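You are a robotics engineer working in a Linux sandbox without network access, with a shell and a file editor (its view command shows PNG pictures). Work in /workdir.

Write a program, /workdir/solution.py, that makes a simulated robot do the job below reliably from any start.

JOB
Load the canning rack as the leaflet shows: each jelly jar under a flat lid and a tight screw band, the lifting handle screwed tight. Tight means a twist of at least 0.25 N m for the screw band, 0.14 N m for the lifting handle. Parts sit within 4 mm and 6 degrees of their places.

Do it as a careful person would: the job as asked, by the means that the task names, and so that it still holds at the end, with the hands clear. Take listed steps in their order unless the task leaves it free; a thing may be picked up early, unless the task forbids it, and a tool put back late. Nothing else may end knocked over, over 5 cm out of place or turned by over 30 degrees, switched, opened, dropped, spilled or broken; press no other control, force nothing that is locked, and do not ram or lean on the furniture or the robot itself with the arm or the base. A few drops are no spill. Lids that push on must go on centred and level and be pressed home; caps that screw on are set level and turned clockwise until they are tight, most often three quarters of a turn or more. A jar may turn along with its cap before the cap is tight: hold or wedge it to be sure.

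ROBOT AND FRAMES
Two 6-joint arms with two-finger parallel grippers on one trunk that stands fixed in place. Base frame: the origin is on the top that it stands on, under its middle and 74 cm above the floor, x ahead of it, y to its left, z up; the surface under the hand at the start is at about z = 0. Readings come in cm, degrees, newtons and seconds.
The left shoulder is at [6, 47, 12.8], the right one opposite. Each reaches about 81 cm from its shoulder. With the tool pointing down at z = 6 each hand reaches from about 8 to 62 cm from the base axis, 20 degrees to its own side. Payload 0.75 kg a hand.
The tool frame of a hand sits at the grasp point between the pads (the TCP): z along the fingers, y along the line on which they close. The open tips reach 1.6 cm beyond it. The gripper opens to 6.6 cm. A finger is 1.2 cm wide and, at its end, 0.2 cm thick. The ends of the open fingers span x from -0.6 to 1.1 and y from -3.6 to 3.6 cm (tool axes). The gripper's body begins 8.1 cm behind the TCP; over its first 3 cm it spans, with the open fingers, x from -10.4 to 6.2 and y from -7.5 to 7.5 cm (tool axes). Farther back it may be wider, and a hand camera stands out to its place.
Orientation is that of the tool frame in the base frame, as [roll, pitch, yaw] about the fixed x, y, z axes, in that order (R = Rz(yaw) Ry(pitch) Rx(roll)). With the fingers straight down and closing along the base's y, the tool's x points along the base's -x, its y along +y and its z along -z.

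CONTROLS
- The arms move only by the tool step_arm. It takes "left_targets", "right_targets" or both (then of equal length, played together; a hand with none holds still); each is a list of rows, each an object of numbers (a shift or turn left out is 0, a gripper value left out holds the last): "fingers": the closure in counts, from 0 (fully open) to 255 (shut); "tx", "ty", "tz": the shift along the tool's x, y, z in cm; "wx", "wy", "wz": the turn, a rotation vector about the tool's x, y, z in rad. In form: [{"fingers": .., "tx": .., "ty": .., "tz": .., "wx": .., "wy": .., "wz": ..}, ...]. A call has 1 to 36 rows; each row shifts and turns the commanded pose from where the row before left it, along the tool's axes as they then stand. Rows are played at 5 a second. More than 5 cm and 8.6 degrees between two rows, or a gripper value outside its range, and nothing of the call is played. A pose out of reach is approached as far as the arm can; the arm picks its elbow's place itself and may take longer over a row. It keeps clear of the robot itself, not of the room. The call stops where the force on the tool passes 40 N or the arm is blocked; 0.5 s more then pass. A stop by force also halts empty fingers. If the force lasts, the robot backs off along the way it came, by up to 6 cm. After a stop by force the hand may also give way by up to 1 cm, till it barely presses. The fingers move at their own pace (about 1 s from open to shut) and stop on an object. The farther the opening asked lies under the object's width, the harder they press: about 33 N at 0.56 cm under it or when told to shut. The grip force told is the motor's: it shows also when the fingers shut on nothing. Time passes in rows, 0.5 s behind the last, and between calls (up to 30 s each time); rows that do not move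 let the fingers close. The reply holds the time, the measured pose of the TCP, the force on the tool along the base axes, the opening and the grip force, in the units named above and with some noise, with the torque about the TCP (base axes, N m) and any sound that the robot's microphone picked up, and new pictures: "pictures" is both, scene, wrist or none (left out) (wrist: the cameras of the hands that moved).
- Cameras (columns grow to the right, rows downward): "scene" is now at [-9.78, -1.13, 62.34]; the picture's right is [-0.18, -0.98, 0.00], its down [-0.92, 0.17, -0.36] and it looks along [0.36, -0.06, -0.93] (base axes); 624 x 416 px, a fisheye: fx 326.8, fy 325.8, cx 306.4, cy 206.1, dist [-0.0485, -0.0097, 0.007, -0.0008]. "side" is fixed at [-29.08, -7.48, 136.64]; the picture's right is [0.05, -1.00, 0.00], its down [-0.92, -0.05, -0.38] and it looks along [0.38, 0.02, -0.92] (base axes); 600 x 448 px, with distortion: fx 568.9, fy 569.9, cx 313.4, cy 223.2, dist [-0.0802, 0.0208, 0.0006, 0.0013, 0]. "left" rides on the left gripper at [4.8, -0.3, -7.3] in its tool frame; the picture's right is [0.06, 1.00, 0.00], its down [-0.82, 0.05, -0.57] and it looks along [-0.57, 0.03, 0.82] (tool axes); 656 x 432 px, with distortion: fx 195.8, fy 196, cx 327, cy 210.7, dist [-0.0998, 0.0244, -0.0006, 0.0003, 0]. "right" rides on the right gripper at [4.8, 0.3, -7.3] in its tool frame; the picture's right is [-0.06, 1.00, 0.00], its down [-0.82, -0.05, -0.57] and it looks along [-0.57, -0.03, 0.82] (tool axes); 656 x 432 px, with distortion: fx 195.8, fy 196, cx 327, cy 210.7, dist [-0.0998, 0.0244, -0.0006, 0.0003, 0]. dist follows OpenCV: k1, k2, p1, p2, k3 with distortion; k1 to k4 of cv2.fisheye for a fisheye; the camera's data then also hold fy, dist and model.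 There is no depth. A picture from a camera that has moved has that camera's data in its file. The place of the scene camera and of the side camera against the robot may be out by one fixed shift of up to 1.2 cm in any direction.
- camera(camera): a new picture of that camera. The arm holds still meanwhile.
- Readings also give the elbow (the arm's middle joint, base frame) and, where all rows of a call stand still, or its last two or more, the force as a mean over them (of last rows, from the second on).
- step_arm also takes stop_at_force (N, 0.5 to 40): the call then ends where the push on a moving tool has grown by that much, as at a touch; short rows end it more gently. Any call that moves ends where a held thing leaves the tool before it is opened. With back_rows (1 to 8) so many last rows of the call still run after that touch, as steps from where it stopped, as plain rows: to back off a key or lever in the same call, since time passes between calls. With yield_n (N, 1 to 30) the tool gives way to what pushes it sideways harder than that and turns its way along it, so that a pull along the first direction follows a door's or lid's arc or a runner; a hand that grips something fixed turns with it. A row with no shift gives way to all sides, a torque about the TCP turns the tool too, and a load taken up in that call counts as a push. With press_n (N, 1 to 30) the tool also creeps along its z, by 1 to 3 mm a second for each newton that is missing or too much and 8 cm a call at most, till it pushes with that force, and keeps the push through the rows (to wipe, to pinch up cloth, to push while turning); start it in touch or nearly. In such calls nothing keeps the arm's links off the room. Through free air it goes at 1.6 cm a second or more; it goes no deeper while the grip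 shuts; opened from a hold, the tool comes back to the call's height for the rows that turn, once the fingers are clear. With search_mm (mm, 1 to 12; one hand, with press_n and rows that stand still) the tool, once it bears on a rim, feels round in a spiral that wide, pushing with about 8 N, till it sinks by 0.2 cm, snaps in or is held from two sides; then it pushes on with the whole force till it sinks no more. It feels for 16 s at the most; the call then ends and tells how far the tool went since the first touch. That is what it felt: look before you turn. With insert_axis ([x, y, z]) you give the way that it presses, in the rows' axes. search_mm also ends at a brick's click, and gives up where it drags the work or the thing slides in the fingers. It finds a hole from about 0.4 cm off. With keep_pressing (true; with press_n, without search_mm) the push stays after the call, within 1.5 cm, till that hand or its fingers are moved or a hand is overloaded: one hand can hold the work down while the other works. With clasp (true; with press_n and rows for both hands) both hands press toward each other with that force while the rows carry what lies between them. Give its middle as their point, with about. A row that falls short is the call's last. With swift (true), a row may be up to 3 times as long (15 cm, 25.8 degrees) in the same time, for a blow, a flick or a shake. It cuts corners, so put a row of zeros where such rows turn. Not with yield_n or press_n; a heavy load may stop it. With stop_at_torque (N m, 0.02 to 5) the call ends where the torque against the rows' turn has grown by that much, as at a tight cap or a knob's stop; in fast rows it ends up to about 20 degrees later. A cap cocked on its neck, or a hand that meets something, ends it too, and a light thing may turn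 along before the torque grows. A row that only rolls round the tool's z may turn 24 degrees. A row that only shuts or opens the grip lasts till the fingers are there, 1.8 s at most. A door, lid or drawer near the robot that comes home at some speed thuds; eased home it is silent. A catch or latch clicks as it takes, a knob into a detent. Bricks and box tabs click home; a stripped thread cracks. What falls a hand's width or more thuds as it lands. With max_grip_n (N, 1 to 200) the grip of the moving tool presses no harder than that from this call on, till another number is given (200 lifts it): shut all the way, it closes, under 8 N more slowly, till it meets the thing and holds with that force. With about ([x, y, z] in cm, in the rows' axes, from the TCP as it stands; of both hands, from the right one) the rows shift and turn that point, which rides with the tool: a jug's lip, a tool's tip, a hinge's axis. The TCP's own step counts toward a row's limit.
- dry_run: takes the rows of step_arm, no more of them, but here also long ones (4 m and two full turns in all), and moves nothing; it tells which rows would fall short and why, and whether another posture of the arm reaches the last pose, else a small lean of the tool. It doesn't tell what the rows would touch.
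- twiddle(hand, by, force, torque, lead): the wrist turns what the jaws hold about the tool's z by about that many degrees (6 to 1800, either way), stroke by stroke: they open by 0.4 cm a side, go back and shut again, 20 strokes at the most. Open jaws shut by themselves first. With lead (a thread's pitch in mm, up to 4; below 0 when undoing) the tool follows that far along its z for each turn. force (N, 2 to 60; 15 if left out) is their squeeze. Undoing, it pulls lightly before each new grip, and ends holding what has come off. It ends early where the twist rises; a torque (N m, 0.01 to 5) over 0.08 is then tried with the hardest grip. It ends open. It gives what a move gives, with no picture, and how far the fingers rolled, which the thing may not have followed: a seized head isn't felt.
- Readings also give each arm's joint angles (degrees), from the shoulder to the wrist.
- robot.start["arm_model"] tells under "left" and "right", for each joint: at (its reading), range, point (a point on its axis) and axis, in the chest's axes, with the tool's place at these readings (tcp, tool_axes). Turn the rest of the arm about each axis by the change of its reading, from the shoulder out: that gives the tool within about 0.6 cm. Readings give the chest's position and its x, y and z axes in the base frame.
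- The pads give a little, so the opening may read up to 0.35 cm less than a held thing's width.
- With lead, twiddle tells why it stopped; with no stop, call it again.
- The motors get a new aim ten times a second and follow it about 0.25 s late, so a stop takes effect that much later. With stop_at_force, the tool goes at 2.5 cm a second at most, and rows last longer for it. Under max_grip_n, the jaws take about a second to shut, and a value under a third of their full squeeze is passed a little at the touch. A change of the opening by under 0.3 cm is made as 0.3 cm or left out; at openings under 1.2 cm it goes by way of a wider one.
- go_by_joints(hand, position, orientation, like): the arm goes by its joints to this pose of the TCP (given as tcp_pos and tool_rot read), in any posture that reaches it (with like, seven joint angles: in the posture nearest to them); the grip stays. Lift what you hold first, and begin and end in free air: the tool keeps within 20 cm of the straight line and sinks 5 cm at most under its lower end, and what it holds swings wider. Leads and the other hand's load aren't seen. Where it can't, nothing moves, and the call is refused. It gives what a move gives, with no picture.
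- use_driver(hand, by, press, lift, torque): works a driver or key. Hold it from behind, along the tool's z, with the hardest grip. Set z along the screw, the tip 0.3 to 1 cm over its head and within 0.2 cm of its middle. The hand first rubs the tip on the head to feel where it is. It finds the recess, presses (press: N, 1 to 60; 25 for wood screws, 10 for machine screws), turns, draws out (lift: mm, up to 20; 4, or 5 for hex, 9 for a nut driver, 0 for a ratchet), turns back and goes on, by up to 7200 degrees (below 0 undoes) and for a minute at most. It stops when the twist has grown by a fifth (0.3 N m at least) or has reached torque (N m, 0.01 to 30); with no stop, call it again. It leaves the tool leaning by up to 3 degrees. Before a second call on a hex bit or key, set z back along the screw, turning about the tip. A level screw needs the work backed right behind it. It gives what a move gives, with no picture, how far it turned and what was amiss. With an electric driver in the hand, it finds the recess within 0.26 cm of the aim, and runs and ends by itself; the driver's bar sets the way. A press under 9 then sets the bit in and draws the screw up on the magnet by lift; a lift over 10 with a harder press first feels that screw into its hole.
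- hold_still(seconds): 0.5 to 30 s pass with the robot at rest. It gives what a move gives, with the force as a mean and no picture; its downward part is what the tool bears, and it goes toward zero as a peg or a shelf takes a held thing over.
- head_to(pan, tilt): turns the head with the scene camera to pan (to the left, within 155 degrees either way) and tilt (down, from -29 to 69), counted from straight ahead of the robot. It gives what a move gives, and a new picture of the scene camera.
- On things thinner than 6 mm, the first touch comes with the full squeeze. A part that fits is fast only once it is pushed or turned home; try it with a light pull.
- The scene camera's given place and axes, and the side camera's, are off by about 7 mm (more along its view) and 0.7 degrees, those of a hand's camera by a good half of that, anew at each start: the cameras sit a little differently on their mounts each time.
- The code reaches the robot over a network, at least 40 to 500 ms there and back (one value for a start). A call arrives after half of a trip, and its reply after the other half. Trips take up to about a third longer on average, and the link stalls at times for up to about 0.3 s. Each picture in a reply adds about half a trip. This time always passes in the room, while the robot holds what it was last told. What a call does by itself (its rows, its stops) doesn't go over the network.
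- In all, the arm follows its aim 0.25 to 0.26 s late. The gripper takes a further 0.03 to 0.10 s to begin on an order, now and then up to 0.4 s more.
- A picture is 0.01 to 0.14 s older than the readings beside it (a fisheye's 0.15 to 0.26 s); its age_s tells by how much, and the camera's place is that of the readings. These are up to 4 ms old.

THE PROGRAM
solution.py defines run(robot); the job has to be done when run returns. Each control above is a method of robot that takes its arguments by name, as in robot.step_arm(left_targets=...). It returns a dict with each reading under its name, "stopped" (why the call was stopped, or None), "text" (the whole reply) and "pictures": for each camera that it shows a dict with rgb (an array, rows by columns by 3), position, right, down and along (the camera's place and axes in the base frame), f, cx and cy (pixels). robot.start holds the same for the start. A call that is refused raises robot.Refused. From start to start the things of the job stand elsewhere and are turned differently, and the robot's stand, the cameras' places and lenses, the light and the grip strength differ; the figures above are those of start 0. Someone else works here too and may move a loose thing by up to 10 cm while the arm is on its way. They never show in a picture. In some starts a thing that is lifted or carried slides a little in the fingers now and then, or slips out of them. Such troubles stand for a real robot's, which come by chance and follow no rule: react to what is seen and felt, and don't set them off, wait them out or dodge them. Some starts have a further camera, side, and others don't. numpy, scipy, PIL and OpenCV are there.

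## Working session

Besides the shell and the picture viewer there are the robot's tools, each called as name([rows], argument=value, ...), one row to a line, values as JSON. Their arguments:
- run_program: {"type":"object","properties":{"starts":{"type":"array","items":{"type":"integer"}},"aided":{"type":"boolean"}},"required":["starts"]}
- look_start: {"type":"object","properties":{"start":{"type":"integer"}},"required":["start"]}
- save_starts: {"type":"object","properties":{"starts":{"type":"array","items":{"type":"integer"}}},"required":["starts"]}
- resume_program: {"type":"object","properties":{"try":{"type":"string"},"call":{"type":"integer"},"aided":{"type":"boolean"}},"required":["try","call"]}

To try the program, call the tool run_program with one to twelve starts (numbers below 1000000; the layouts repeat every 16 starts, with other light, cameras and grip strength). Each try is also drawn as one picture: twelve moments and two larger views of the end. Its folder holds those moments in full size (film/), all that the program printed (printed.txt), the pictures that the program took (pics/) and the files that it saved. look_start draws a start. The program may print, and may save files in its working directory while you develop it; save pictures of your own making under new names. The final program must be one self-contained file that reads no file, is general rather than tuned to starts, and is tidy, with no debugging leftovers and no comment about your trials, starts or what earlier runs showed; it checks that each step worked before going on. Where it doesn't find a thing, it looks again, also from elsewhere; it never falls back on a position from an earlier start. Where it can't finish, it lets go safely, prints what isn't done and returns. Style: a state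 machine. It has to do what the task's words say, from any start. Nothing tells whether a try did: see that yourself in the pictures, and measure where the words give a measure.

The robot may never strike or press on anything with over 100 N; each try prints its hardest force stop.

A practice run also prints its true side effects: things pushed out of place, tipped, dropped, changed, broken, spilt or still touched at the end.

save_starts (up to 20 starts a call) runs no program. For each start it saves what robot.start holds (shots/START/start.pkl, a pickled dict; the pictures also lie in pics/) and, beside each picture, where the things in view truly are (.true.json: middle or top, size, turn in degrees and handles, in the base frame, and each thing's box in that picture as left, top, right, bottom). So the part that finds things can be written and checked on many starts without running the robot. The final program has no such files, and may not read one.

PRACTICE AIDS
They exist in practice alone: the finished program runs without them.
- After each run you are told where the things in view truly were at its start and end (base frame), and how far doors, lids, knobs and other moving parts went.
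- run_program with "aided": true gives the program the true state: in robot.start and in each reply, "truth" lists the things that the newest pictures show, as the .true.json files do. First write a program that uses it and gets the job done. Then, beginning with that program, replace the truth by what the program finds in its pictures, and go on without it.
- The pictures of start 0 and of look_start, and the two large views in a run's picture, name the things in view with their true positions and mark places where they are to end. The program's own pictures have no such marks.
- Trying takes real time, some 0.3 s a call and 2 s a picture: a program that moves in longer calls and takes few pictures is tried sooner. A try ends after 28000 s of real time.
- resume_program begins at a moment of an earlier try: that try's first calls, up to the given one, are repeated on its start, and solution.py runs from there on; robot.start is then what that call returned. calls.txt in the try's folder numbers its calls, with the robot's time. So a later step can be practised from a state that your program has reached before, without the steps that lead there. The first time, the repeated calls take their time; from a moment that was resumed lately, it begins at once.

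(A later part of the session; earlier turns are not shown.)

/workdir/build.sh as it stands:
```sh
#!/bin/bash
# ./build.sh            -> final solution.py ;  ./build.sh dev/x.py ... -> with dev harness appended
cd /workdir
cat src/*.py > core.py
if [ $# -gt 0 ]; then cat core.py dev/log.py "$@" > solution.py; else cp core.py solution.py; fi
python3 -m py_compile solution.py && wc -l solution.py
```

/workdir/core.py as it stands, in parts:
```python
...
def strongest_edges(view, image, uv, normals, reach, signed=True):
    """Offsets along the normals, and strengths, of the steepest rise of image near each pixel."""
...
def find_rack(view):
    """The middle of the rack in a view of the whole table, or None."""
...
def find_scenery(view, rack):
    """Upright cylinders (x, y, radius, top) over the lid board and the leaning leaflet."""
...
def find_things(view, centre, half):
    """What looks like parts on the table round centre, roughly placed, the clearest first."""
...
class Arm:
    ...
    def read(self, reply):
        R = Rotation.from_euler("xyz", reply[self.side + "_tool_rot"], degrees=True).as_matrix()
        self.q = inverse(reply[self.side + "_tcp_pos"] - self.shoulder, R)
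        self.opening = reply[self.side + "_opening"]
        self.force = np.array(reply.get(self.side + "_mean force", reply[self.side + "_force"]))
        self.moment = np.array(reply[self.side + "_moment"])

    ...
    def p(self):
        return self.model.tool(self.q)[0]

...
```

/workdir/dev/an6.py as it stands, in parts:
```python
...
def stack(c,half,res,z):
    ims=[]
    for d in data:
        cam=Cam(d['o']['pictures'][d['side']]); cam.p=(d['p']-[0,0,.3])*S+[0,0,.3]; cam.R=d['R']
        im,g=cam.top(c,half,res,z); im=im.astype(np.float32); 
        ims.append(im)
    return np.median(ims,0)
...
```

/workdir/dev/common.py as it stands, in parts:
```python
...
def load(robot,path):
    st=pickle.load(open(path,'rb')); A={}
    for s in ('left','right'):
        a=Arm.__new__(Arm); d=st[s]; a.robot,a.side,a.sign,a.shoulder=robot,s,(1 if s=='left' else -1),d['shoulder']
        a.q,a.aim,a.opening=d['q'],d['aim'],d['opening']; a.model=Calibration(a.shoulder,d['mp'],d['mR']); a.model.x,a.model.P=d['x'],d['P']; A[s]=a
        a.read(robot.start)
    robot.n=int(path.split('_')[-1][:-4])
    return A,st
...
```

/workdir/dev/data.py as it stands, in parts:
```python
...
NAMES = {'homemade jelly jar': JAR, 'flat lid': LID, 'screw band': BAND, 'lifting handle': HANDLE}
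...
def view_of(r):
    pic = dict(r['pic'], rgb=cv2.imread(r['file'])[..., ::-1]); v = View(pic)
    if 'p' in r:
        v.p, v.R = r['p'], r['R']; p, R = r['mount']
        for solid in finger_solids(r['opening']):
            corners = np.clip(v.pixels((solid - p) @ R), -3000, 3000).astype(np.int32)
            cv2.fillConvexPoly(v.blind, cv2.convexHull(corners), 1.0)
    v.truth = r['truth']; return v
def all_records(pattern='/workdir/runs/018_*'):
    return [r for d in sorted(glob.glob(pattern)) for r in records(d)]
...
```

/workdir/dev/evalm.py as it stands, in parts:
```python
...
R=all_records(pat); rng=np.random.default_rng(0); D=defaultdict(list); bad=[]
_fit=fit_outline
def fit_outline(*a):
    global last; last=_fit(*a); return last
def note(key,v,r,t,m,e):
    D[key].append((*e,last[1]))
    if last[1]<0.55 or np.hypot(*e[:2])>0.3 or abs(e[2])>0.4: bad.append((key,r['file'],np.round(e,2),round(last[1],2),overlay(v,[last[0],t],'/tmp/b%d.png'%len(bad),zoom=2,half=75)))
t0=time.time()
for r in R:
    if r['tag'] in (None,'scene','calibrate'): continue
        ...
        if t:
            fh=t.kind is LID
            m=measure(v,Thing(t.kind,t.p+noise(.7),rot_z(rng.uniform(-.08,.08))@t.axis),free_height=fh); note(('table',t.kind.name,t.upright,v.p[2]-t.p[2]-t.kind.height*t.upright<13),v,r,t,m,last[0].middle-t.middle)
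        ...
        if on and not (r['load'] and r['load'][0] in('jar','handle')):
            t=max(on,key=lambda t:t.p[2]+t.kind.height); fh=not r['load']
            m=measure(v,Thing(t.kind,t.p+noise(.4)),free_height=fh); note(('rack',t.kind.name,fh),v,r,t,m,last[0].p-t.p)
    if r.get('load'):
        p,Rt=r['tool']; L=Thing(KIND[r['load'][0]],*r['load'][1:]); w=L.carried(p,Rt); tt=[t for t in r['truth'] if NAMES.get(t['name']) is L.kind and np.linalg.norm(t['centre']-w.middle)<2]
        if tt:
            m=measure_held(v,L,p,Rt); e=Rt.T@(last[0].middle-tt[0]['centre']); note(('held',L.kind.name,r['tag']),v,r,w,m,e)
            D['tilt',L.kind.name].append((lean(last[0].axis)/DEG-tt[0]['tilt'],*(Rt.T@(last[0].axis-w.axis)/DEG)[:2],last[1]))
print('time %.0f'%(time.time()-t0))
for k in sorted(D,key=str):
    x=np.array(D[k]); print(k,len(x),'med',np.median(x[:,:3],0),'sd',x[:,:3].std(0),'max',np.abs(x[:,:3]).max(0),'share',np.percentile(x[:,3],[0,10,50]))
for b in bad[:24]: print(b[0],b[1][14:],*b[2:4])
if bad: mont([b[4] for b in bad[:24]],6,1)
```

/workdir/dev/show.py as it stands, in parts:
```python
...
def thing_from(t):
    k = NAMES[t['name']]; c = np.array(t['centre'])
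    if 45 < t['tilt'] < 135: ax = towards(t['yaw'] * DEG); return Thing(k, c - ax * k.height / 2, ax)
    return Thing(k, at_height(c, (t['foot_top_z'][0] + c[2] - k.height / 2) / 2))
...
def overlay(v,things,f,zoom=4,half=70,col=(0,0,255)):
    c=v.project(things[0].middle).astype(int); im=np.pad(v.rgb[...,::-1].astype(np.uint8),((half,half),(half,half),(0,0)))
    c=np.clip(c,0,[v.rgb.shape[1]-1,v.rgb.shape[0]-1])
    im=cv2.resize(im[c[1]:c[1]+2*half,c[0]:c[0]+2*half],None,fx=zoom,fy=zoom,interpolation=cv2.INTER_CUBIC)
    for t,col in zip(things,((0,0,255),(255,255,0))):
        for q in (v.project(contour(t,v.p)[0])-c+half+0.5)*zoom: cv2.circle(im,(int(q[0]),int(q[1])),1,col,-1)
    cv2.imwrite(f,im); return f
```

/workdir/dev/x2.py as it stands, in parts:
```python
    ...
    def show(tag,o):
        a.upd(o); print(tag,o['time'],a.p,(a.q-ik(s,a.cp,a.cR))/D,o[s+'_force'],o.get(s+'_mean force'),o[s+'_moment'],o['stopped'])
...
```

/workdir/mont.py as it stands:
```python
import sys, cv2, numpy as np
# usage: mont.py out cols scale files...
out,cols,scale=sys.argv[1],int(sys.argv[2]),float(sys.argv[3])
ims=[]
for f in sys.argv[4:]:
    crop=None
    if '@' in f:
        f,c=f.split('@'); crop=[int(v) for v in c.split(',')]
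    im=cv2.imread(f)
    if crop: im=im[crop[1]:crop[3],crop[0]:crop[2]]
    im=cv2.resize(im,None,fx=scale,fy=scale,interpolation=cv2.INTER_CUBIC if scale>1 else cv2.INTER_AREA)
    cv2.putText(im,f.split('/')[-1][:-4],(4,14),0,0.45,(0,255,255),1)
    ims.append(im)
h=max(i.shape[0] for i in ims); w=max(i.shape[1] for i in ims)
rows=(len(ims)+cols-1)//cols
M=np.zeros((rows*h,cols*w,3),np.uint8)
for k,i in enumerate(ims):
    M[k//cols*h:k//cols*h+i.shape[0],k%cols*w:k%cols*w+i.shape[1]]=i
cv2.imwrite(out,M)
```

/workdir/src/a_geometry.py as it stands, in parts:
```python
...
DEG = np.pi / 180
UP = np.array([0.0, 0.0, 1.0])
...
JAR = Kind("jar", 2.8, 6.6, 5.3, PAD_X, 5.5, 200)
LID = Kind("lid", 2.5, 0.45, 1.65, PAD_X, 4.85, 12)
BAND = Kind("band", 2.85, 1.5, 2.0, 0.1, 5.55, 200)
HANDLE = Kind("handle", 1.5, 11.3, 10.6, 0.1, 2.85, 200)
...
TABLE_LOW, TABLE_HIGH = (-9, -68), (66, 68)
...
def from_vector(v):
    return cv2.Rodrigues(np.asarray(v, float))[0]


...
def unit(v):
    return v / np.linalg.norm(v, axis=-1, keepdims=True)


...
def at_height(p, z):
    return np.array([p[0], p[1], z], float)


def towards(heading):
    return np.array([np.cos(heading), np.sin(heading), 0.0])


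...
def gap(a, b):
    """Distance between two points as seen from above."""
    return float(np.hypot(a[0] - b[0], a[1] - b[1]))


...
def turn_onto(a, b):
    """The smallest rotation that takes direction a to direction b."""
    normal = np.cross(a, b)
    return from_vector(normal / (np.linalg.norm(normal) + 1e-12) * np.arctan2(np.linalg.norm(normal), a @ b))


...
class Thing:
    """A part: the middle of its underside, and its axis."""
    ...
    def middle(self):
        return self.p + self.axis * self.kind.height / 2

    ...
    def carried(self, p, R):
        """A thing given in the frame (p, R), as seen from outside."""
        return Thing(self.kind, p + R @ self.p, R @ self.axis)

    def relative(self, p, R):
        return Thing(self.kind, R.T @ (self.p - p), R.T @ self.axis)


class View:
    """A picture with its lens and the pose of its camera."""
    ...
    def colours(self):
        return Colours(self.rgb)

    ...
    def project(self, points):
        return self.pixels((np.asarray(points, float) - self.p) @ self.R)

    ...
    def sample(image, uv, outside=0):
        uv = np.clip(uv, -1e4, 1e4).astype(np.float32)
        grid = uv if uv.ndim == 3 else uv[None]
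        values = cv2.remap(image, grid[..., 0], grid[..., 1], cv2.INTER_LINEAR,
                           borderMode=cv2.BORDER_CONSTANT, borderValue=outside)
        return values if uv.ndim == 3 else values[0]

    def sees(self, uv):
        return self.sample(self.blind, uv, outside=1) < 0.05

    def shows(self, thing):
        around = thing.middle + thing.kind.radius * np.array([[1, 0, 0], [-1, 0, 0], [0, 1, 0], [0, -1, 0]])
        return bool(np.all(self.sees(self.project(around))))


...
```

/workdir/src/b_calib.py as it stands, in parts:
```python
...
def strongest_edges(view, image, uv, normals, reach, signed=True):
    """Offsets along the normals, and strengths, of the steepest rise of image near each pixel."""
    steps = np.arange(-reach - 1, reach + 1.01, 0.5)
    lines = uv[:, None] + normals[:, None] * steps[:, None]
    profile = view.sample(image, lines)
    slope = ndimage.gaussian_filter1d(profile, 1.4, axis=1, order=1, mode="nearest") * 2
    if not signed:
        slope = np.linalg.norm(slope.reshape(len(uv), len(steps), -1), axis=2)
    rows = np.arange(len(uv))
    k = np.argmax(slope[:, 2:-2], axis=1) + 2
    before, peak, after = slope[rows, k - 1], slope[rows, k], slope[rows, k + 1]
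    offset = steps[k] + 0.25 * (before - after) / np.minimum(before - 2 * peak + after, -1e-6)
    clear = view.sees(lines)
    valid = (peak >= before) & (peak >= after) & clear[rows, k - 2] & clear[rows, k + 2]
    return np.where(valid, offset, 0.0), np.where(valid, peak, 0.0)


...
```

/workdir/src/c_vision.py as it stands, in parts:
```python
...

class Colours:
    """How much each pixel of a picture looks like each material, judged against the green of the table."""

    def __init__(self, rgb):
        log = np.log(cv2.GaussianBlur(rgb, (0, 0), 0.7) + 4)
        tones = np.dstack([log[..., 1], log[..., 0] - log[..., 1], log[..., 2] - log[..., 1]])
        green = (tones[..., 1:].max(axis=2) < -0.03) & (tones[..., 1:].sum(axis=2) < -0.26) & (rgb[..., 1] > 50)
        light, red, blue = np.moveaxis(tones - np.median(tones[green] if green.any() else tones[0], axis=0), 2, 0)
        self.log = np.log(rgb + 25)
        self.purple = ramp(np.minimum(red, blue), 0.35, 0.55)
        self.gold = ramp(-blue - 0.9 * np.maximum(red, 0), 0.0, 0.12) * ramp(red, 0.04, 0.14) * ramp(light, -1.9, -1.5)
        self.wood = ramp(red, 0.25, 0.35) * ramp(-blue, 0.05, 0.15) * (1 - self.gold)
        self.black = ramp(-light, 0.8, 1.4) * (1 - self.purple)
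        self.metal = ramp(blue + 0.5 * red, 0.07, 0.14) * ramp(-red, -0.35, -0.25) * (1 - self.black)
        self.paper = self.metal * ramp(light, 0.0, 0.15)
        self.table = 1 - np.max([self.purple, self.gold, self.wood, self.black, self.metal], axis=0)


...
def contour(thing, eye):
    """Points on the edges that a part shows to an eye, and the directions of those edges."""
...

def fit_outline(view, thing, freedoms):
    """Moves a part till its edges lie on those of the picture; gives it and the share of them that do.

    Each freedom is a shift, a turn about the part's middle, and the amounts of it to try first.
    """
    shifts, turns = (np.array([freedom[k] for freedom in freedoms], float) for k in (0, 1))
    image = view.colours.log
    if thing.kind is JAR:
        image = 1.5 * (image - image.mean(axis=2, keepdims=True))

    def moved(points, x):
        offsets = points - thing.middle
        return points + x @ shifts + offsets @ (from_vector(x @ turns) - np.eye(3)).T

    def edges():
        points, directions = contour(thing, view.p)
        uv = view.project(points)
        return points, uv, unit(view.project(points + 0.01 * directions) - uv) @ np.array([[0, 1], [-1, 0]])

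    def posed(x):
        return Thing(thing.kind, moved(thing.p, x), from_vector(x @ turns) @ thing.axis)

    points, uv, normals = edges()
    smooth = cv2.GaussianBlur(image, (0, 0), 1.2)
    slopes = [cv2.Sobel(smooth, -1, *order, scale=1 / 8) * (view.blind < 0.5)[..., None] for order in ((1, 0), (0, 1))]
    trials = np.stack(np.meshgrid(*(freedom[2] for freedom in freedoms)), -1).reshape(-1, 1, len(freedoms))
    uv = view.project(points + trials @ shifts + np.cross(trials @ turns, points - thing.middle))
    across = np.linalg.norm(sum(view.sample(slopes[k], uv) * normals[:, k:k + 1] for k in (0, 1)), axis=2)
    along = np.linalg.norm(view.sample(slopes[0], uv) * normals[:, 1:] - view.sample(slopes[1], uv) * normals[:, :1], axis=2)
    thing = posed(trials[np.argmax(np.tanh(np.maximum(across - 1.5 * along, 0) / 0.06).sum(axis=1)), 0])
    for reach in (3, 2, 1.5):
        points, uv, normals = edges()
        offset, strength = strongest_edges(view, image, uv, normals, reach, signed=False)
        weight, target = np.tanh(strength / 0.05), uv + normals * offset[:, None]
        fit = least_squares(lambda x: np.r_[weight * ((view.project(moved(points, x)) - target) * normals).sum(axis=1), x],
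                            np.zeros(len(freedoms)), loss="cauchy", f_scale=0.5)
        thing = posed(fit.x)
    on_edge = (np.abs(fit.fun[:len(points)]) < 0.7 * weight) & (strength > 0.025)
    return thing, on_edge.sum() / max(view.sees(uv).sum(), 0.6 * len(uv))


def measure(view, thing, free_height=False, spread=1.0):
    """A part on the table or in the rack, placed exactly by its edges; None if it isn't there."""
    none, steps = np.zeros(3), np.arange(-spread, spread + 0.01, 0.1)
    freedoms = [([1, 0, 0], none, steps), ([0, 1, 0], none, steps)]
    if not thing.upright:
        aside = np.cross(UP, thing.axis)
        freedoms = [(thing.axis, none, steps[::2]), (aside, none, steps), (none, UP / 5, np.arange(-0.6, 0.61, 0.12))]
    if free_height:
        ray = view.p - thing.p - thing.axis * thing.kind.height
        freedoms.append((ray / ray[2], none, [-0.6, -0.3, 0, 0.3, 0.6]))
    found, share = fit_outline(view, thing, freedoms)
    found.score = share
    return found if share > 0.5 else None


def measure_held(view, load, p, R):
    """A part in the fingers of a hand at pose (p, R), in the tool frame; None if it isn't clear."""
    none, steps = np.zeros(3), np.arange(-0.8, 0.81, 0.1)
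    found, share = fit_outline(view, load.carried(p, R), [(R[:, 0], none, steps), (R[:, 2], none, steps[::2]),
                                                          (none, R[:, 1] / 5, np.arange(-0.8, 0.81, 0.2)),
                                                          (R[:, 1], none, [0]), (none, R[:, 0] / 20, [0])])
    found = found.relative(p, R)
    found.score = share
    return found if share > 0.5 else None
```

View /tmp/m.png

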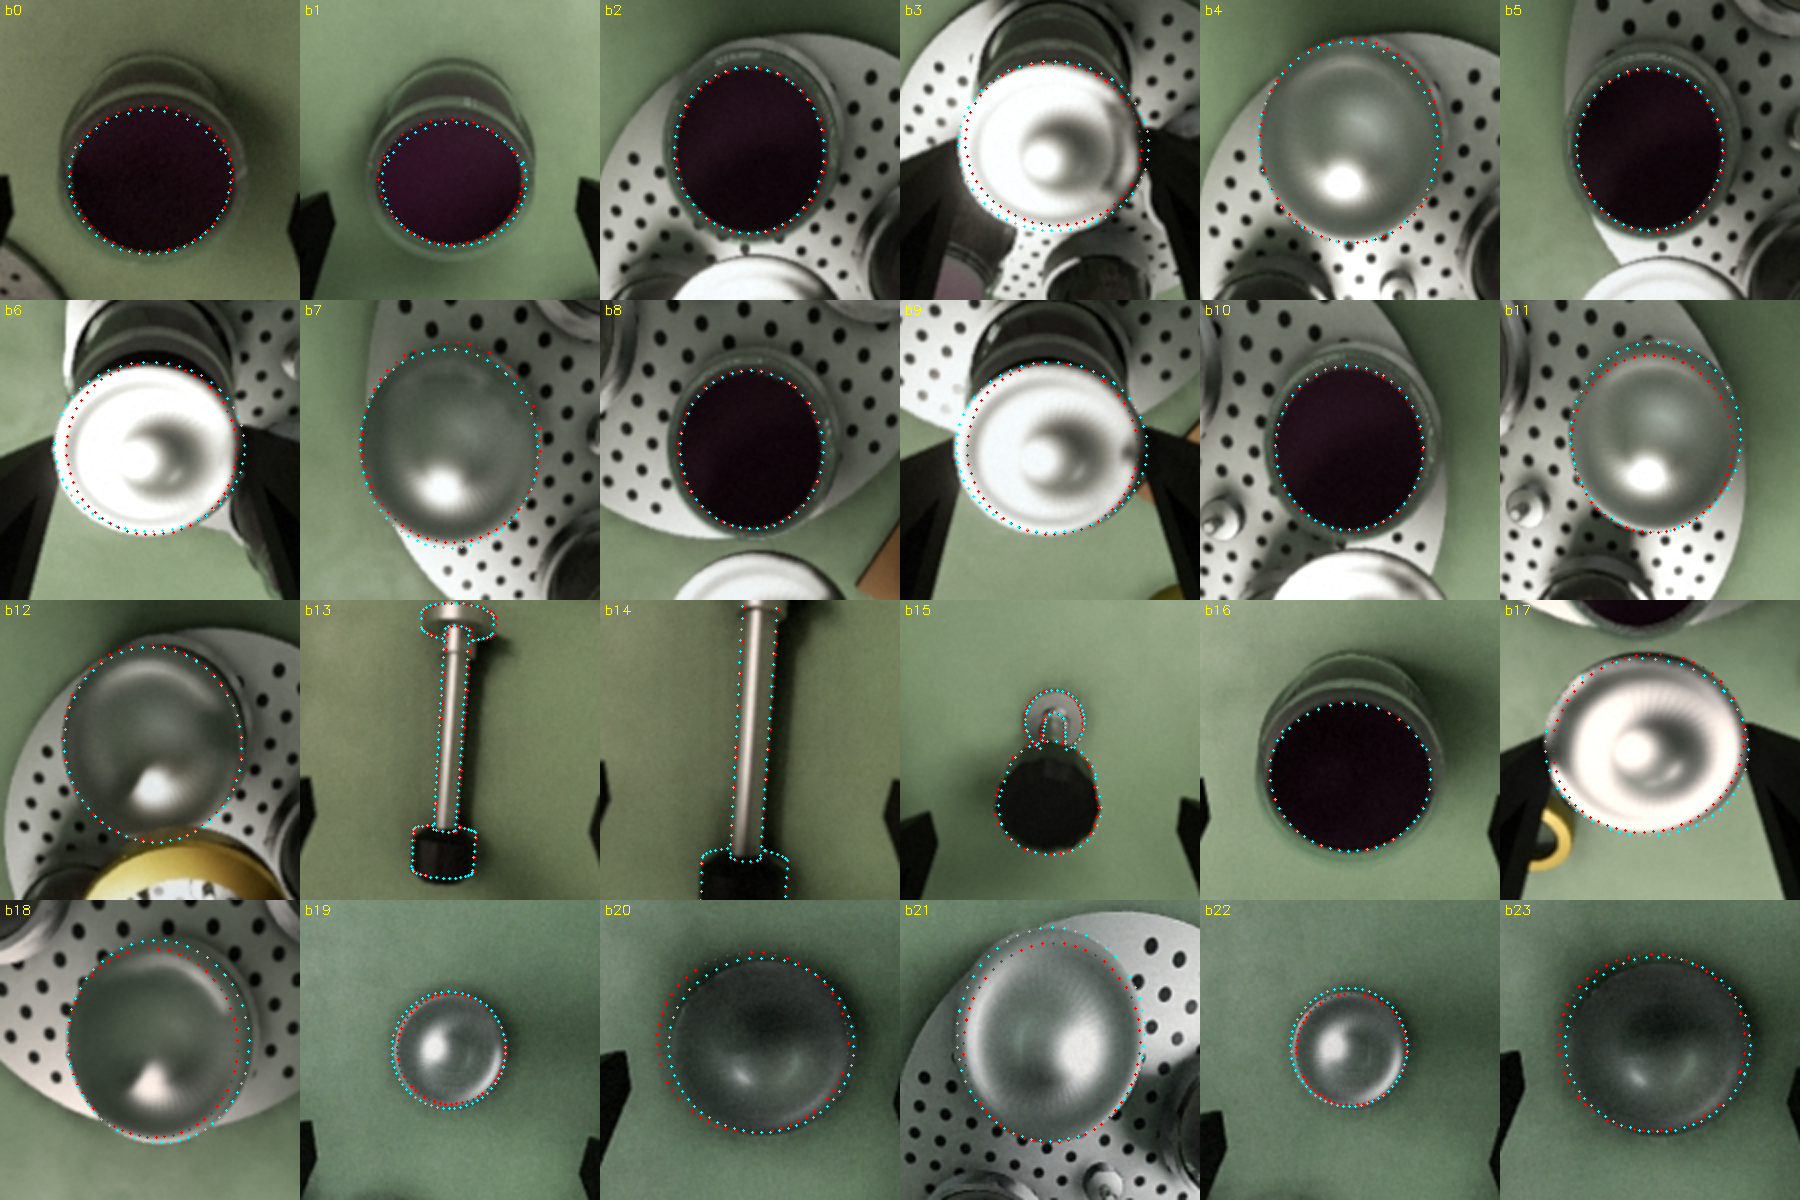

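```bash
cd /workdir; python3 - <<'EOF'
s=open('src/c_vision.py').read()
s=s.replace("    image = view.colours.log\n    if thing.kind is JAR:\n        image = 1.5 * (image - image.mean(axis=2, keepdims=True))\n","    image = view.colours.sharp\n")
s=s.replace("        self.log = np.log(rgb + 25)\n","""        self.log = np.log(rgb + OFFS)
        grey = self.log.mean(axis=2, keepdims=True)
        self.sharp = CHROMA * (self.log - grey) + grey - HP * cv2.GaussianBlur(grey, (0, 0), HPS)[..., None]
""")
s=s.replace("class Colours:","OFFS, CHROMA, HP, HPS, SM, SAT, TANG = 25, 2, 1, 2.5, 1.0, 0.04, 1\nclass Colours:")
s=s.replace("cv2.GaussianBlur(image, (0, 0), 1.2)","cv2.GaussianBlur(image, (0, 0), SM)").replace("0) / 0.06)","0) / SAT)").replace("np.tanh(strength / 0.05)","np.tanh(strength / SAT)")
s=s.replace("""    found, share = fit_outline(view, load.carried(p, R), [(R[:, 0], none, steps), (R[:, 2], none, steps[::2]),
                                                          (none, R[:, 1] / 5, np.arange(-0.8, 0.81, 0.2)),
                                                          (R[:, 1], none, [0]), (none, R[:, 0] / 20, [0])])
""","""    freedoms = [(R[:, 0], none, steps), (R[:, 1] / 5, none, [0])]
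    if load.kind is not LID:
        freedoms += [(R[:, 2], none, steps[::2]), (none, R[:, 1] / 5, steps[::2]), (none, R[:, 0] / 50, [0])]
    found, share = fit_outline(view, load.carried(p, R), freedoms)
""")
open('src/c_vision.py','w').write(s)
s=open('src/b_calib.py').read()
s=s.replace("    profile = view.sample(image, lines)\n","    beside = 1.3 * normals[:, None, ::-1] * [1, -1]\n    profile = sum(view.sample(image, lines + side * beside) for side in (-1, 0, 1)) / 3\n")
open('src/b_calib.py','w').write(s)
s=open('dev/evalm.py').read()
s=s.replace("fh=t.kind is LID","fh=False").replace("fh=not r['load']","fh=not r['load'] and t.kind is not LID")
s=s.replace("t0=time.time()\n","t0=time.time(); exec(sys.argv[2] if len(sys.argv)>2 else ''); ONLY=os.environ.get('ONLY')\n")
s=s.replace("    x=np.array(D[k]); print(","    x=np.array(D[k])\n    if not ONLY or k[1] in ONLY and k[0]!='tilt': print(").replace("for b in bad[:24]: print","for b in bad[:24*(not ONLY)]: print")
open('dev/evalm.py','w').write(s)
EOF
./build.sh; export ONLY=lid; (python3 dev/evalm.py '/workdir/runs/018_*' 'HP=0;CHROMA=1' > /tmp/e1; python3 dev/evalm.py '/workdir/runs/018_*' 'HP=1;CHROMA=1' > /tmp/e2 ) & (python3 dev/evalm.py '/workdir/runs/018_*' 'HP=1;CHROMA=2' > /tmp/e3;  python3 dev/evalm.py '/workdir/runs/018_*' 'HP=1;CHROMA=2;HPS=1.6;SM=.8;SAT=.025' > /tmp/e4); wait; tail -n 20 /tmp/e[1-4]
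```

```text
1635 solution.py
==> /tmp/e1 <==
time 45
('held', 'lid', 'set_down') 42 med [-0.05  0.   -0.02] sd [0.06 0.09 0.09] max [0.16 0.22 0.22] share [0.33 0.44 0.58]
('held', 'lid', 'view_place') 28 med [-0.04 -0.04  0.  ] sd [0.06 0.05 0.06] max [0.21 0.12 0.14] share [0.33 0.45 0.59]
('rack', 'lid', False) 56 med [ 0.03 -0.    0.  ] sd [0.09 0.07 0.  ] max [0.29 0.23 0.  ] share [0.3  0.42 0.58]
('table', 'lid', True, np.False_) 44 med [ 0.01 -0.04  0.  ] sd [0.11 0.14 0.  ] max [0.34 0.41 0.  ] share [0.4  0.46 0.86]
('table', 'lid', True, np.True_) 43 med [-0.01 -0.02  0.  ] sd [0.08 0.06 0.  ] max [0.23 0.15 0.  ] share [0.46 0.49 0.72]

==> /tmp/e2 <==
time 46
('held', 'lid', 'set_down') 42 med [-0.04 -0.01 -0.02] sd [0.08 0.07 0.09] max [0.28 0.18 0.22] share [0.36 0.44 0.58]
('held', 'lid', 'view_place') 28 med [-0.04 -0.03  0.  ] sd [0.05 0.04 0.06] max [0.14 0.13 0.14] share [0.33 0.41 0.57]
('rack', 'lid', False) 56 med [ 0.05 -0.01  0.  ] sd [0.07 0.04 0.  ] max [0.18 0.07 0.  ] share [0.42 0.49 0.63]
('table', 'lid', True, np.False_) 44 med [-0.   -0.04  0.  ] sd [0.09 0.07 0.  ] max [0.3  0.16 0.  ] share [0.49 0.61 0.87]
('table', 'lid', True, np.True_) 43 med [ 0.01 -0.03  0.  ] sd [0.08 0.07 0.  ] max [0.23 0.16 0.  ] share [0.46 0.55 0.84]

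==> /tmp/e3 <==
time 44
('held', 'lid', 'set_down') 42 med [-0.04 -0.01 -0.02] sd [0.07 0.06 0.09] max [0.31 0.18 0.22] share [0.4  0.45 0.6 ]
('held', 'lid', 'view_place') 28 med [-0.04 -0.03  0.  ] sd [0.06 0.04 0.06] max [0.14 0.14 0.14] share [0.36 0.44 0.58]
('rack', 'lid', False) 56 med [ 0.05 -0.    0.  ] sd [0.06 0.04 0.  ] max [0.19 0.1  0.  ] share [0.42 0.49 0.63]
('table', 'lid', True, np.False_) 44 med [-0.   -0.04  0.  ] sd [0.08 0.07 0.  ] max [0.29 0.16 0.  ] share [0.4  0.64 0.89]
('table', 'lid', True, np.True_) 43 med [ 0.01 -0.03  0.  ] sd [0.08 0.07 0.  ] max [0.23 0.16 0.  ] share [0.46 0.51 0.88]

==> /tmp/e4 <==
time 45
('held', 'lid', 'set_down') 42 med [-0.03  0.   -0.02] sd [0.08 0.06 0.09] max [0.31 0.18 0.22] share [0.29 0.42 0.57]
('held', 'lid', 'view_place') 28 med [-0.03 -0.03  0.  ] sd [0.05 0.04 0.06] max [0.15 0.1  0.14] share [0.36 0.42 0.57]
('rack', 'lid', False) 56 med [ 0.04 -0.01  0.  ] sd [0.06 0.04 0.  ] max [0.18 0.08 0.  ] share [0.44 0.53 0.63]
('table', 'lid', True, np.False_) 44 med [-0.   -0.04  0.  ] sd [0.07 0.06 0.  ] max [0.2  0.16 0.  ] share [0.67 0.72 0.93]
('table', 'lid', True, np.True_) 43 med [ 0.   -0.03  0.  ] sd [0.08 0.07 0.  ] max [0.23 0.16 0.  ] share [0.46 0.52 0.89]
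```

```bash
cd /workdir; python3 - <<'EOF'
s=open('src/c_vision.py').read()
a=s.index("def fit_outline"); b=s.index("def measure(")
s=s[:a]+'''def fit_outline(view, thing, freedoms):
    """Moves a part till its edges lie on those of the picture; None if too few of them do.

    Each freedom is a shift, a turn about the part's middle, and the amounts of it to try first.
    """
    shifts, turns = (np.array([freedom[k] for freedom in freedoms], float) for k in (0, 1))
    image = view.colours.sharp
    smooth = cv2.GaussianBlur(image, (0, 0), 0.8)
    slopes = [cv2.Sobel(smooth, -1, *order, scale=1 / 8) * (view.blind < 0.5)[..., None] for order in ((1, 0), (0, 1))]

    def moved(points, x):
        return points + x @ shifts + (points - thing.middle) @ (from_vector(x @ turns) - np.eye(3)).T

    def posed(x):
        return Thing(thing.kind, moved(thing.p, x), from_vector(x @ turns) @ thing.axis)

    def edges():
        points, directions = contour(thing, view.p)
        uv = view.project(points)
        return points, uv, unit(view.project(points + 0.01 * directions) - uv) @ np.array([[0, 1], [-1, 0]])

    def support(uv, normals):
        dx, dy = (view.sample(slope, uv) for slope in slopes)
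        across, along = dx * normals[:, :1] + dy * normals[:, 1:], dx * normals[:, 1:] - dy * normals[:, :1]
        return np.tanh(np.maximum(np.linalg.norm(across, axis=2) - 1.5 * np.linalg.norm(along, axis=2), 0) / 0.025)

    points, uv, normals = edges()
    trials = np.stack(np.meshgrid(*(freedom[2] for freedom in freedoms)), -1).reshape(-1, 1, len(freedoms))
    uv = view.project(points + trials @ shifts + np.cross(trials @ turns, points - thing.middle))
    thing = posed(trials[np.argmax(support(uv, normals).sum(axis=1)), 0])
    for reach in (3, 2, 1.5):
        points, uv, normals = edges()
        offset, strength = strongest_edges(view, image, uv, normals, reach, signed=False)
        weight, target = np.tanh(strength / 0.025), uv + normals * offset[:, None]
        fit = least_squares(lambda x: np.r_[weight * ((view.project(moved(points, x)) - target) * normals).sum(axis=1), x],
                            np.zeros(len(freedoms)), loss="cauchy", f_scale=0.6)
        thing = posed(fit.x)
    points, uv, normals = edges()
    near = support(uv + normals * np.array([-1.0, 0.0, 1.0])[:, None, None], normals).max(axis=0)
    thing.score = near.sum() / max(view.sees(uv).sum(), 0.6 * len(uv))
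    thing.tint = tint_of(view, thing)
    return thing


def tint_of(view, thing):
    """How well the top of a part has the colour of its kind."""
    colours = view.colours
    image, radii = {JAR: (colours.purple, (0.7, 1.5)), BAND: (colours.gold, (2.2, 2.6)), HANDLE: (colours.black, (0.5, 1.0)),
                    LID: (1 - colours.purple - colours.gold - colours.wood, (0.7, 1.5, 2.2))}[thing.kind]
    disc = np.array([radius * towards(a) for radius in radii for a in np.arange(20) * np.pi / 10])
    uv = view.project(thing.p + (disc + (thing.kind.height - 0.2) * UP) @ turn_onto(UP, thing.axis).T)
    return float(view.sample(image, uv)[view.sees(uv)].sum() / max(view.sees(uv).sum(), 10))


'''+s[b:]
s=s.replace("""    found, share = fit_outline(view, thing, freedoms)
    found.score = share
    return found if share > 0.5 else None""","    return fit_outline(view, thing, freedoms)")
s=s.replace("""    found, share = fit_outline(view, load.carried(p, R), freedoms)
    found = found.relative(p, R)
    found.score = share
    return found if share > 0.5 else None""","""    found = fit_outline(view, load.carried(p, R), freedoms)
    return found and found.relative(p, R)""")
s=s.replace("OFFS, CHROMA, HP, HPS, SM, SAT, TANG = 25, 2, 1, 2.5, 1.0, 0.04, 1\n","").replace("rgb + OFFS","rgb + 25")
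s=s.replace("CHROMA * (self.log - grey) + grey - HP * cv2.GaussianBlur(grey, (0, 0), HPS)","2 * (self.log - grey) + grey - cv2.GaussianBlur(grey, (0, 0), 1.8)")
open('src/c_vision.py','w').write(s)
s=open('dev/evalm.py').read()
s=s.replace("global last; last=_fit(*a); return last","global last; t=_fit(*a); last=(t,t.score if t else 0); return t")
s=s.replace("D[key].append((*e,last[1]))","D[key].append((*e,last[1],last[0].tint))").replace("[:2],last[1]))","[:2],last[1],0))")
s=s.replace("np.percentile(x[:,3],[0,10,50]))","np.percentile(x[:,3],[0,10,50,100]),'tint',np.percentile(x[:,4],[0,10,100]))")
s=s.replace("last[1]<0.55 or","last[1]<0.3 or")
s=s.replace("    if r.get('load'):\n","""    if r['tag']=='spot_again' and len(sys.argv)>3:
        for k in (JAR,LID,BAND,HANDLE):
            g=Thing(k,at_height(v.p+noise(7),rng.choice([0,1.5]) if k is LID else 0),towards(rng.uniform(0,7)) if k is HANDLE else UP)
            if k is HANDLE: g.p[2]=1.5
            if all(gap(g.middle,t.middle)>(2.5 if k is not HANDLE else 9) for t in T if t.kind is k):
                measure(v,g); D['FALSE',k.name].append((0,0,0,last[1],last[0].tint,)); 
                if last[1]>.3 and last[0].tint>.3: bad.append(('false',r['file'],last[0].tint,last[1],overlay(v,[last[0]],'/tmp/b%d.png'%len(bad),zoom=2,half=75)))
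    if r.get('load'):
""")
open('dev/evalm.py','w').write(s)
EOF
./build.sh; unset ONLY; python3 dev/evalm.py '/workdir/runs/018_*' '' 1
```

```text
1645 solution.py
time 74
('FALSE', 'band') 258 med [0. 0. 0.] sd [0. 0. 0.] max [0. 0. 0.] share [0.   0.04 0.14 0.66] tint [0.   0.   0.36]
('FALSE', 'handle') 242 med [0. 0. 0.] sd [0. 0. 0.] max [0. 0. 0.] share [0.   0.02 0.15 0.37] tint [0.   0.   0.99]
('FALSE', 'jar') 259 med [0. 0. 0.] sd [0. 0. 0.] max [0. 0. 0.] share [0.   0.   0.16 1.  ] tint [0.   0.   0.69]
('FALSE', 'lid') 251 med [0. 0. 0.] sd [0. 0. 0.] max [0. 0. 0.] share [0.   0.03 0.15 1.  ] tint [0.   0.26 1.  ]
('held', 'band', 'set_down') 39 med [ 0.03 -0.    0.01] sd [0.06 0.06 0.06] max [0.16 0.23 0.33] share [0.97 0.98 1.01 1.05] tint [0.54 0.61 1.  ]
('held', 'band', 'view_place') 28 med [ 0.04 -0.01  0.04] sd [0.07 0.04 0.08] max [0.15 0.11 0.36] share [0.9  0.94 1.   1.04] tint [0.5  0.61 0.97]
('held', 'handle', 'set_down') 4 med [-0.06 -0.03  0.27] sd [0.03 0.04 0.03] max [0.09 0.05 0.28] share [0.81 0.82 0.86 0.89] tint [0.07 0.34 1.  ]
('held', 'handle', 'view_place') 4 med [-0.06 -0.05  0.2 ] sd [0.03 0.06 0.04] max [0.09 0.13 0.28] share [0.82 0.82 0.85 0.88] tint [0.1  0.36 1.  ]
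('held', 'jar', 'set_down') 38 med [-0.03  0.   -0.05] sd [0.05 0.05 0.04] max [0.13 0.09 0.13] share [0.98 1.   1.04 1.12] tint [0.02 0.06 1.  ]
('held', 'jar', 'view_place') 31 med [ 0.   -0.01 -0.03] sd [0.05 0.05 0.03] max [0.15 0.12 0.1 ] share [1.   1.01 1.04 1.09] tint [0.02 0.05 0.99]
('held', 'lid', 'set_down') 42 med [-0.02  0.   -0.02] sd [0.09 0.07 0.09] max [0.31 0.18 0.22] share [0.8  0.85 0.94 1.02] tint [1. 1. 1.]
('held', 'lid', 'view_place') 28 med [-0.03 -0.03  0.  ] sd [0.05 0.04 0.06] max [0.14 0.1  0.14] share [0.84 0.9  0.99 1.05] tint [1. 1. 1.]
('rack', 'band', True) 61 med [-0.   -0.02  0.04] sd [0.05 0.05 0.04] max [0.17 0.1  0.1 ] share [0.99 1.   1.   1.  ] tint [0.77 0.87 1.  ]
('rack', 'handle', True) 1 med [ 0.01 -0.02  0.05] sd [0. 0. 0.] max [0.01 0.02 0.05] share [0.88 0.88 0.88 0.88] tint [0.72 0.72 0.72]
('rack', 'jar', False) 28 med [-0.01 -0.03  0.  ] sd [0.06 0.06 0.  ] max [0.14 0.15 0.  ] share [0.96 0.97 0.99 1.  ] tint [0.46 0.6  1.  ]
('rack', 'jar', True) 31 med [-0.03 -0.03  0.03] sd [0.05 0.06 0.18] max [0.09 0.19 0.74] share [0.96 0.97 0.99 1.  ] tint [0.39 0.46 0.98]
('rack', 'lid', False) 56 med [ 0.05 -0.01  0.  ] sd [0.06 0.04 0.  ] max [0.18 0.08 0.  ] share [0.69 0.76 0.83 0.95] tint [0.95 0.99 1.  ]
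('table', 'band', True, np.False_) 40 med [-0.02  0.02  0.  ] sd [0.09 0.09 0.  ] max [0.3  0.26 0.  ] share [1. 1. 1. 1.] tint [0.86 1.   1.  ]
('table', 'band', True, np.True_) 39 med [ 0. -0.  0.] sd [0.1  0.09 0.  ] max [0.36 0.26 0.  ] share [1. 1. 1. 1.] tint [1. 1. 1.]
('table', 'handle', False, np.False_) 8 med [0.13 0.01 0.  ] sd [0.11 0.07 0.  ] max [0.27 0.17 0.  ] share [0.78 0.78 0.83 0.85] tint [0.51 0.52 0.98]
('table', 'handle', False, np.True_) 2 med [0.04 0.06 0.  ] sd [0.01 0.05 0.  ] max [0.05 0.11 0.  ] share [0.8  0.8  0.81 0.82] tint [0.52 0.57 1.  ]
('table', 'handle', True, np.True_) 8 med [ 0.03 -0.    0.  ] sd [0.03 0.05 0.  ] max [0.06 0.08 0.  ] share [0.85 0.85 0.86 0.88] tint [0.91 0.97 1.  ]
('table', 'jar', True, np.True_) 82 med [ 0.02 -0.02  0.  ] sd [0.07 0.07 0.  ] max [0.23 0.25 0.  ] share [0.96 1.   1.   1.  ] tint [0.09 0.91 1.  ]
('table', 'lid', True, np.False_) 44 med [-0.   -0.04  0.  ] sd [0.07 0.06 0.  ] max [0.2  0.16 0.  ] share [0.92 0.96 0.98 1.  ] tint [1. 1. 1.]
('table', 'lid', True, np.True_) 43 med [-0.   -0.03  0.  ] sd [0.08 0.07 0.  ] max [0.23 0.16 0.  ] share [0.81 0.88 1.   1.  ] tint [1. 1. 1.]
('tilt', 'band') 67 med [0.66 0.84 0.7 ] sd [1.38 1.21 0.91] max [7.07 7.64 3.13] share [0.9  0.97 1.01 1.05] tint [0. 0. 0.]
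('tilt', 'handle') 8 med [ 0.21 -0.29  0.16] sd [0.45 0.28 0.48] max [0.95 0.74 0.8 ] share [0.81 0.82 0.86 0.89] tint [0. 0. 0.]
('tilt', 'jar') 69 med [ 0.65  1.   -0.02] sd [0.59 0.65 0.3 ] max [1.65 2.72 0.78] share [0.98 1.01 1.04 1.12] tint [0. 0. 0.]
('tilt', 'lid') 70 med [0.11 0.   0.  ] sd [0.46 0.   0.  ] max [0.85 0.   0.  ] share [0.8  0.87 0.97 1.05] tint [0. 0. 0.]
false 018_start100/pics/146_right.png 0.40889269510904946 0.44313106206960534
('held', 'lid', 'set_down') 018_start100/pics/435_right.png [ 0.31  0.06 -0.05] 0.82
false 018_start100/pics/455_right.png 0.7047126770019532 0.8861834472172234
false 018_start101/pics/169_left.png 1.0 0.3890786388614334
false 018_start101/pics/185_left.png 1.0 0.5256351059486145
false 018_start101/pics/193_left.png 1.0 0.35044294586331753
false 018_start102/pics/033_left.png 0.9472768783569336 0.3178575365863142
false 018_start102/pics/111_left.png 1.0 0.37943486626053097
false 018_start102/pics/147_left.png 1.0 0.5525066633029595
false 018_start102/pics/508_right.png 1.0 0.31254040047617276
false 018_start102/pics/540_left.png 0.7162190799055428 0.3167276258646333
false 018_start103/pics/032_left.png 1.0 0.3521209958516274
('rack', 'jar', True) 018_start103/pics/112_left.png [ 0.07 -0.19  0.74] 0.98
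false 018_start103/pics/432_right.png 0.7450401941935222 0.3259339036034964
false 018_start103/pics/564_left.png 0.7435582478841146 0.6072589041861279
('rack', 'jar', True) 018_start104/pics/066_left.png [-0.    0.05  0.43] 0.99
false 018_start104/pics/153_left.png 1.0 0.32463010924950464
false 018_start104/pics/155_left.png 1.0 0.3322032618342816
false 018_start104/pics/409_left.png 0.6934083938598633 0.8689835252393752
('table', 'band', True, np.False_) 018_start104/pics/493_right.png [-0.29 -0.23  0.  ] 1.0
('table', 'band', True, np.True_) 018_start104/pics/495_right.png [-0.35 -0.22  0.  ] 1.0
('table', 'band', True, np.False_) 018_start104/pics/572_right.png [-0.3  -0.26  0.  ] 1.0
('table', 'band', True, np.True_) 018_start104/pics/575_right.png [-0.36 -0.26  0.  ] 1.0
false 018_start105/pics/487_right.png 0.7943714141845704 0.9980043079577815
```

```bash
cd /workdir; python3 mont.py /tmp/m.png 6 0.8 /tmp/b1.png /tmp/b2.png /tmp/b4.png /tmp/b14.png /tmp/b18.png /tmp/b23.png
cat > dev/evalf.py <<'EOF'
exec(open('/workdir/dev/show.py').read())
from collections import defaultdict
which=sys.argv[1]; pat=sys.argv[2] if len(sys.argv)>2 else '/workdir/runs/018_*'
def scenes():
    for r in all_records(pat):
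        if r['tag']=='scene' and which=='scene' or r['tag']=='spot_again' and which=='hand':
            if r['run'].endswith('018_start103') and r['n']>726: continue
            yield r['file'],view_of(r),r['truth'],r
    if which=='shots':
        for d in sorted(glob.glob('/workdir/shots/1[01][0-9]')):
            st=pickle.load(open(d+'/start.pkl','rb')); f=glob.glob(d+'/pics/*scene.true.json')[0]
            yield f,View(st['pictures']['scene']),json.load(open(f))['things'],None
D=defaultdict(list); t0=time.time(); n=0
for f,v,T,r in scenes():
    n+=1; rk=[t for t in T if t['name']=='canning rack']; rack=np.array(rk[0]['centre']) if rk else np.array([*r['x'][38:40],0])
    centre,half=(np.array([28,0]),np.array([38,70])) if which!='hand' else (r['tool'][0],16)
    if which!='hand':
        g=find_rack(v); D['rack'].append((gap(g,rack) if g is not None else 99,1)); sc=np.array(find_scenery(v,rack)); lf=[t for t in T if t['name']=='leaflet'][0]
        a=lf['yaw']*DEG; nn=towards(a+np.pi/2); nn*=np.sign(nn[0]); ft=sc[sc[:,3]==6,:2]-np.array(lf['centre'][:2])
        if len(ft): D['leaf'].append((np.abs(ft@nn[:2]+9.65-1.5).max(),np.ptp(ft@towards(a)[:2])))
        else: print('no leaflet',f)
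        bd=[t for t in T if t['name']=='lid board'][0]; D['board'].append((max(gap(c,bd['centre']) for c in sc if c[3]<1)-15,(sc[:,3]<1).sum()))
    found=[t for t in find_things(v,centre,half) if gap(t.middle,rack)>11 and np.all(t.middle[:2]>TABLE_LOW) and np.all(t.middle[:2]<TABLE_HIGH)]
    true=[thing_from(t) for t in T if t['name'] in NAMES]; used=[]
    for t in true:
        if gap(t.middle,rack)<10: continue
        m=[x for x in found if x.kind is t.kind and gap(x.middle,t.middle)<3.5]; used+=m
        if m: D[t.kind.name].append((gap(m[0].middle,t.middle),m[0].score))
        if m and (m[0].axis@t.axis<0.98 or abs(m[0].p[2]-t.p[2])>.5): print('POSE',f[-32:],t.kind.name,t.p,t.axis,m[0].p,m[0].axis,'%.2f'%m[0].score)
        if not m and (which!='hand' or gap(t.middle,centre)<13 and v.shows(t)): print('MISS',f[-32:],t.kind.name,t.middle)
    for x in found:
        if x not in used: D['false '+x.kind.name].append((x.score,x.score)); x.score>.45 and print('FALSE',f[-32:],x.kind.name,x.middle,'%.2f'%x.score)
print(n,'views %.1f s each'%((time.time()-t0)/n))
for k in sorted(D): x=np.array(D[k]); print(k,len(x),'err',np.percentile(x[:,0],[50,90,100]),'score',np.percentile(x[:,1],[0,10,50,100]))
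EOF
python3 dev/evalf.py scene | tail -60
```

```text
FALSE /018_start101/pics/183_scene.png handle [ 49.25 -61.     5.65] 0.67
FALSE /018_start101/pics/183_scene.png handle [ 54.62 -65.93   1.5 ] 0.63
FALSE /018_start101/pics/183_scene.png lid [46.75 -7.25  1.73] 0.50
FALSE /018_start101/pics/183_scene.png lid [ 53.   -60.5    0.23] 0.47
FALSE /018_start101/pics/183_scene.png lid [-0.25 -4.5   0.23] 0.46
FALSE /018_start101/pics/183_scene.png handle [53.71 15.03  1.5 ] 0.46
FALSE /018_start101/pics/191_scene.png handle [ 49.25 -61.     5.65] 0.67
FALSE /018_start101/pics/191_scene.png handle [ 54.62 -65.93   1.5 ] 0.63
FALSE /018_start101/pics/191_scene.png lid [46.75 -7.25  1.73] 0.49
FALSE /018_start101/pics/191_scene.png lid [ 53.   -60.5    0.23] 0.47
FALSE /018_start101/pics/191_scene.png handle [54.62 13.76  1.5 ] 0.46
FALSE /018_start101/pics/191_scene.png lid [-0.25 -4.5   0.23] 0.46
FALSE /018_start102/pics/004_scene.png lid [-8.75 38.25  1.73] 0.64
FALSE /018_start102/pics/004_scene.png handle [60.58 17.81  1.5 ] 0.58
FALSE /018_start102/pics/004_scene.png lid [-8.75  5.75  1.73] 0.57
FALSE /018_start102/pics/004_scene.png lid [50.   -5.    1.73] 0.48
FALSE /018_start102/pics/004_scene.png lid [ 52.75 -60.25   0.23] 0.48
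FALSE /018_start102/pics/004_scene.png lid [ 45.25 -60.5    0.23] 0.48
FALSE /018_start102/pics/004_scene.png lid [ 1.5  -3.75  0.23] 0.47
FALSE /018_start102/pics/004_scene.png lid [-8.75 56.75  1.73] 0.46
FALSE /018_start102/pics/688_scene.png lid [43.    4.25  0.23] 0.72
FALSE /018_start102/pics/688_scene.png lid [43.   14.75  0.23] 0.67
FALSE /018_start102/pics/688_scene.png lid [-8.75 67.5   0.23] 0.65
FALSE /018_start102/pics/688_scene.png lid [-8.75  5.75  1.73] 0.57
FALSE /018_start102/pics/688_scene.png handle [60.52 16.98  1.5 ] 0.56
FALSE /018_start102/pics/688_scene.png handle [ 48.25 -57.75   5.65] 0.54
FALSE /018_start102/pics/688_scene.png lid [49.75 -5.    1.73] 0.50
FALSE /018_start102/pics/688_scene.png lid [-8.75 56.75  1.73] 0.48
FALSE /018_start102/pics/688_scene.png lid [ 45.25 -60.75   0.23] 0.47
FALSE /018_start102/pics/688_scene.png lid [ 52.5  -60.5    0.23] 0.46
FALSE /018_start102/pics/694_scene.png lid [43.    4.    0.23] 0.72
FALSE /018_start102/pics/694_scene.png lid [43.   14.75  0.23] 0.67
FALSE /018_start102/pics/694_scene.png lid [-8.75  5.75  1.73] 0.56
FALSE /018_start102/pics/694_scene.png lid [49.75 -5.    1.73] 0.50
FALSE /018_start102/pics/694_scene.png handle [ 48.25 -57.5    5.65] 0.48
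FALSE /018_start102/pics/694_scene.png lid [-8.75 56.75  1.73] 0.48
FALSE /018_start102/pics/694_scene.png handle [60.02 19.97  1.5 ] 0.48
FALSE /018_start102/pics/694_scene.png lid [ 51.5  -59.     1.73] 0.47
FALSE /018_start102/pics/694_scene.png lid [ 1.5  -4.    0.23] 0.46
FALSE /018_start102/pics/700_scene.png lid [43.    4.25  0.23] 0.72
FALSE /018_start102/pics/700_scene.png lid [43.   14.75  0.23] 0.68
FALSE /018_start102/pics/700_scene.png lid [-8.75 67.75  0.23] 0.62
FALSE /018_start102/pics/700_scene.png handle [60.52 16.98  1.5 ] 0.57
FALSE /018_start102/pics/700_scene.png lid [-8.75  5.75  1.73] 0.56
FALSE /018_start102/pics/700_scene.png handle [ 49.25 -58.75   5.65] 0.54
FALSE /018_start102/pics/700_scene.png lid [49.75 -5.    1.73] 0.49
FALSE /018_start102/pics/700_scene.png lid [ 52.75 -60.5    0.23] 0.47
FALSE /018_start102/pics/700_scene.png lid [-8.75 56.75  1.73] 0.46
FALSE /018_start102/pics/700_scene.png lid [ 1.5  -4.    0.23] 0.45
FALSE /018_start102/pics/706_scene.png lid [43.    4.    0.23] 0.71
FALSE /018_start102/pics/706_scene.png lid [43.   14.75  0.23] 0.67
FALSE /018_start102/pics/706_scene.png lid [-8.75 67.75  0.23] 0.62
FALSE /018_start102/pics/706_scene.png handle [60.52 16.98  1.5 ] 0.57
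FALSE /018_start102/pics/706_scene.png handle [ 48.5  -58.5    5.65] 0.57
FALSE /018_start102/pics/706_scene.png lid [-8.75  5.75  1.73] 0.57
FALSE /018_start102/pics/706_scene.png lid [49.75 -5.    1.73] 0.50
FALSE /018_start102/pics/706_scene.png lid [-8.75 56.75  1.73] 0.49
FALSE /018_start102/pics/706_scene.png lid [ 52.75 -60.5    0.23] 0.46
FALSE /018_start102/pics/706_scene.png lid [ 45.   -60.75   0.23] 0.46
FALSE /018_start102/pics/706_scene.png lid [ 1.5  -4.    0.23] 0.45Traceback (most recent call last):
  File "/workdir/dev/evalf.py", line 18, in <module>
    g=find_rack(v); D['rack'].append((gap(g,rack) if g is not None else 99,1)); sc=np.array(find_scenery(v,rack)); lf=[t for t in T if t['name']=='leaflet'][0]
                                                                                                                      ~~~~~~~~~~~~~~~~~~~~~~~~~~~~~~~~~~~~~~^^^
IndexError: list index out of range
```

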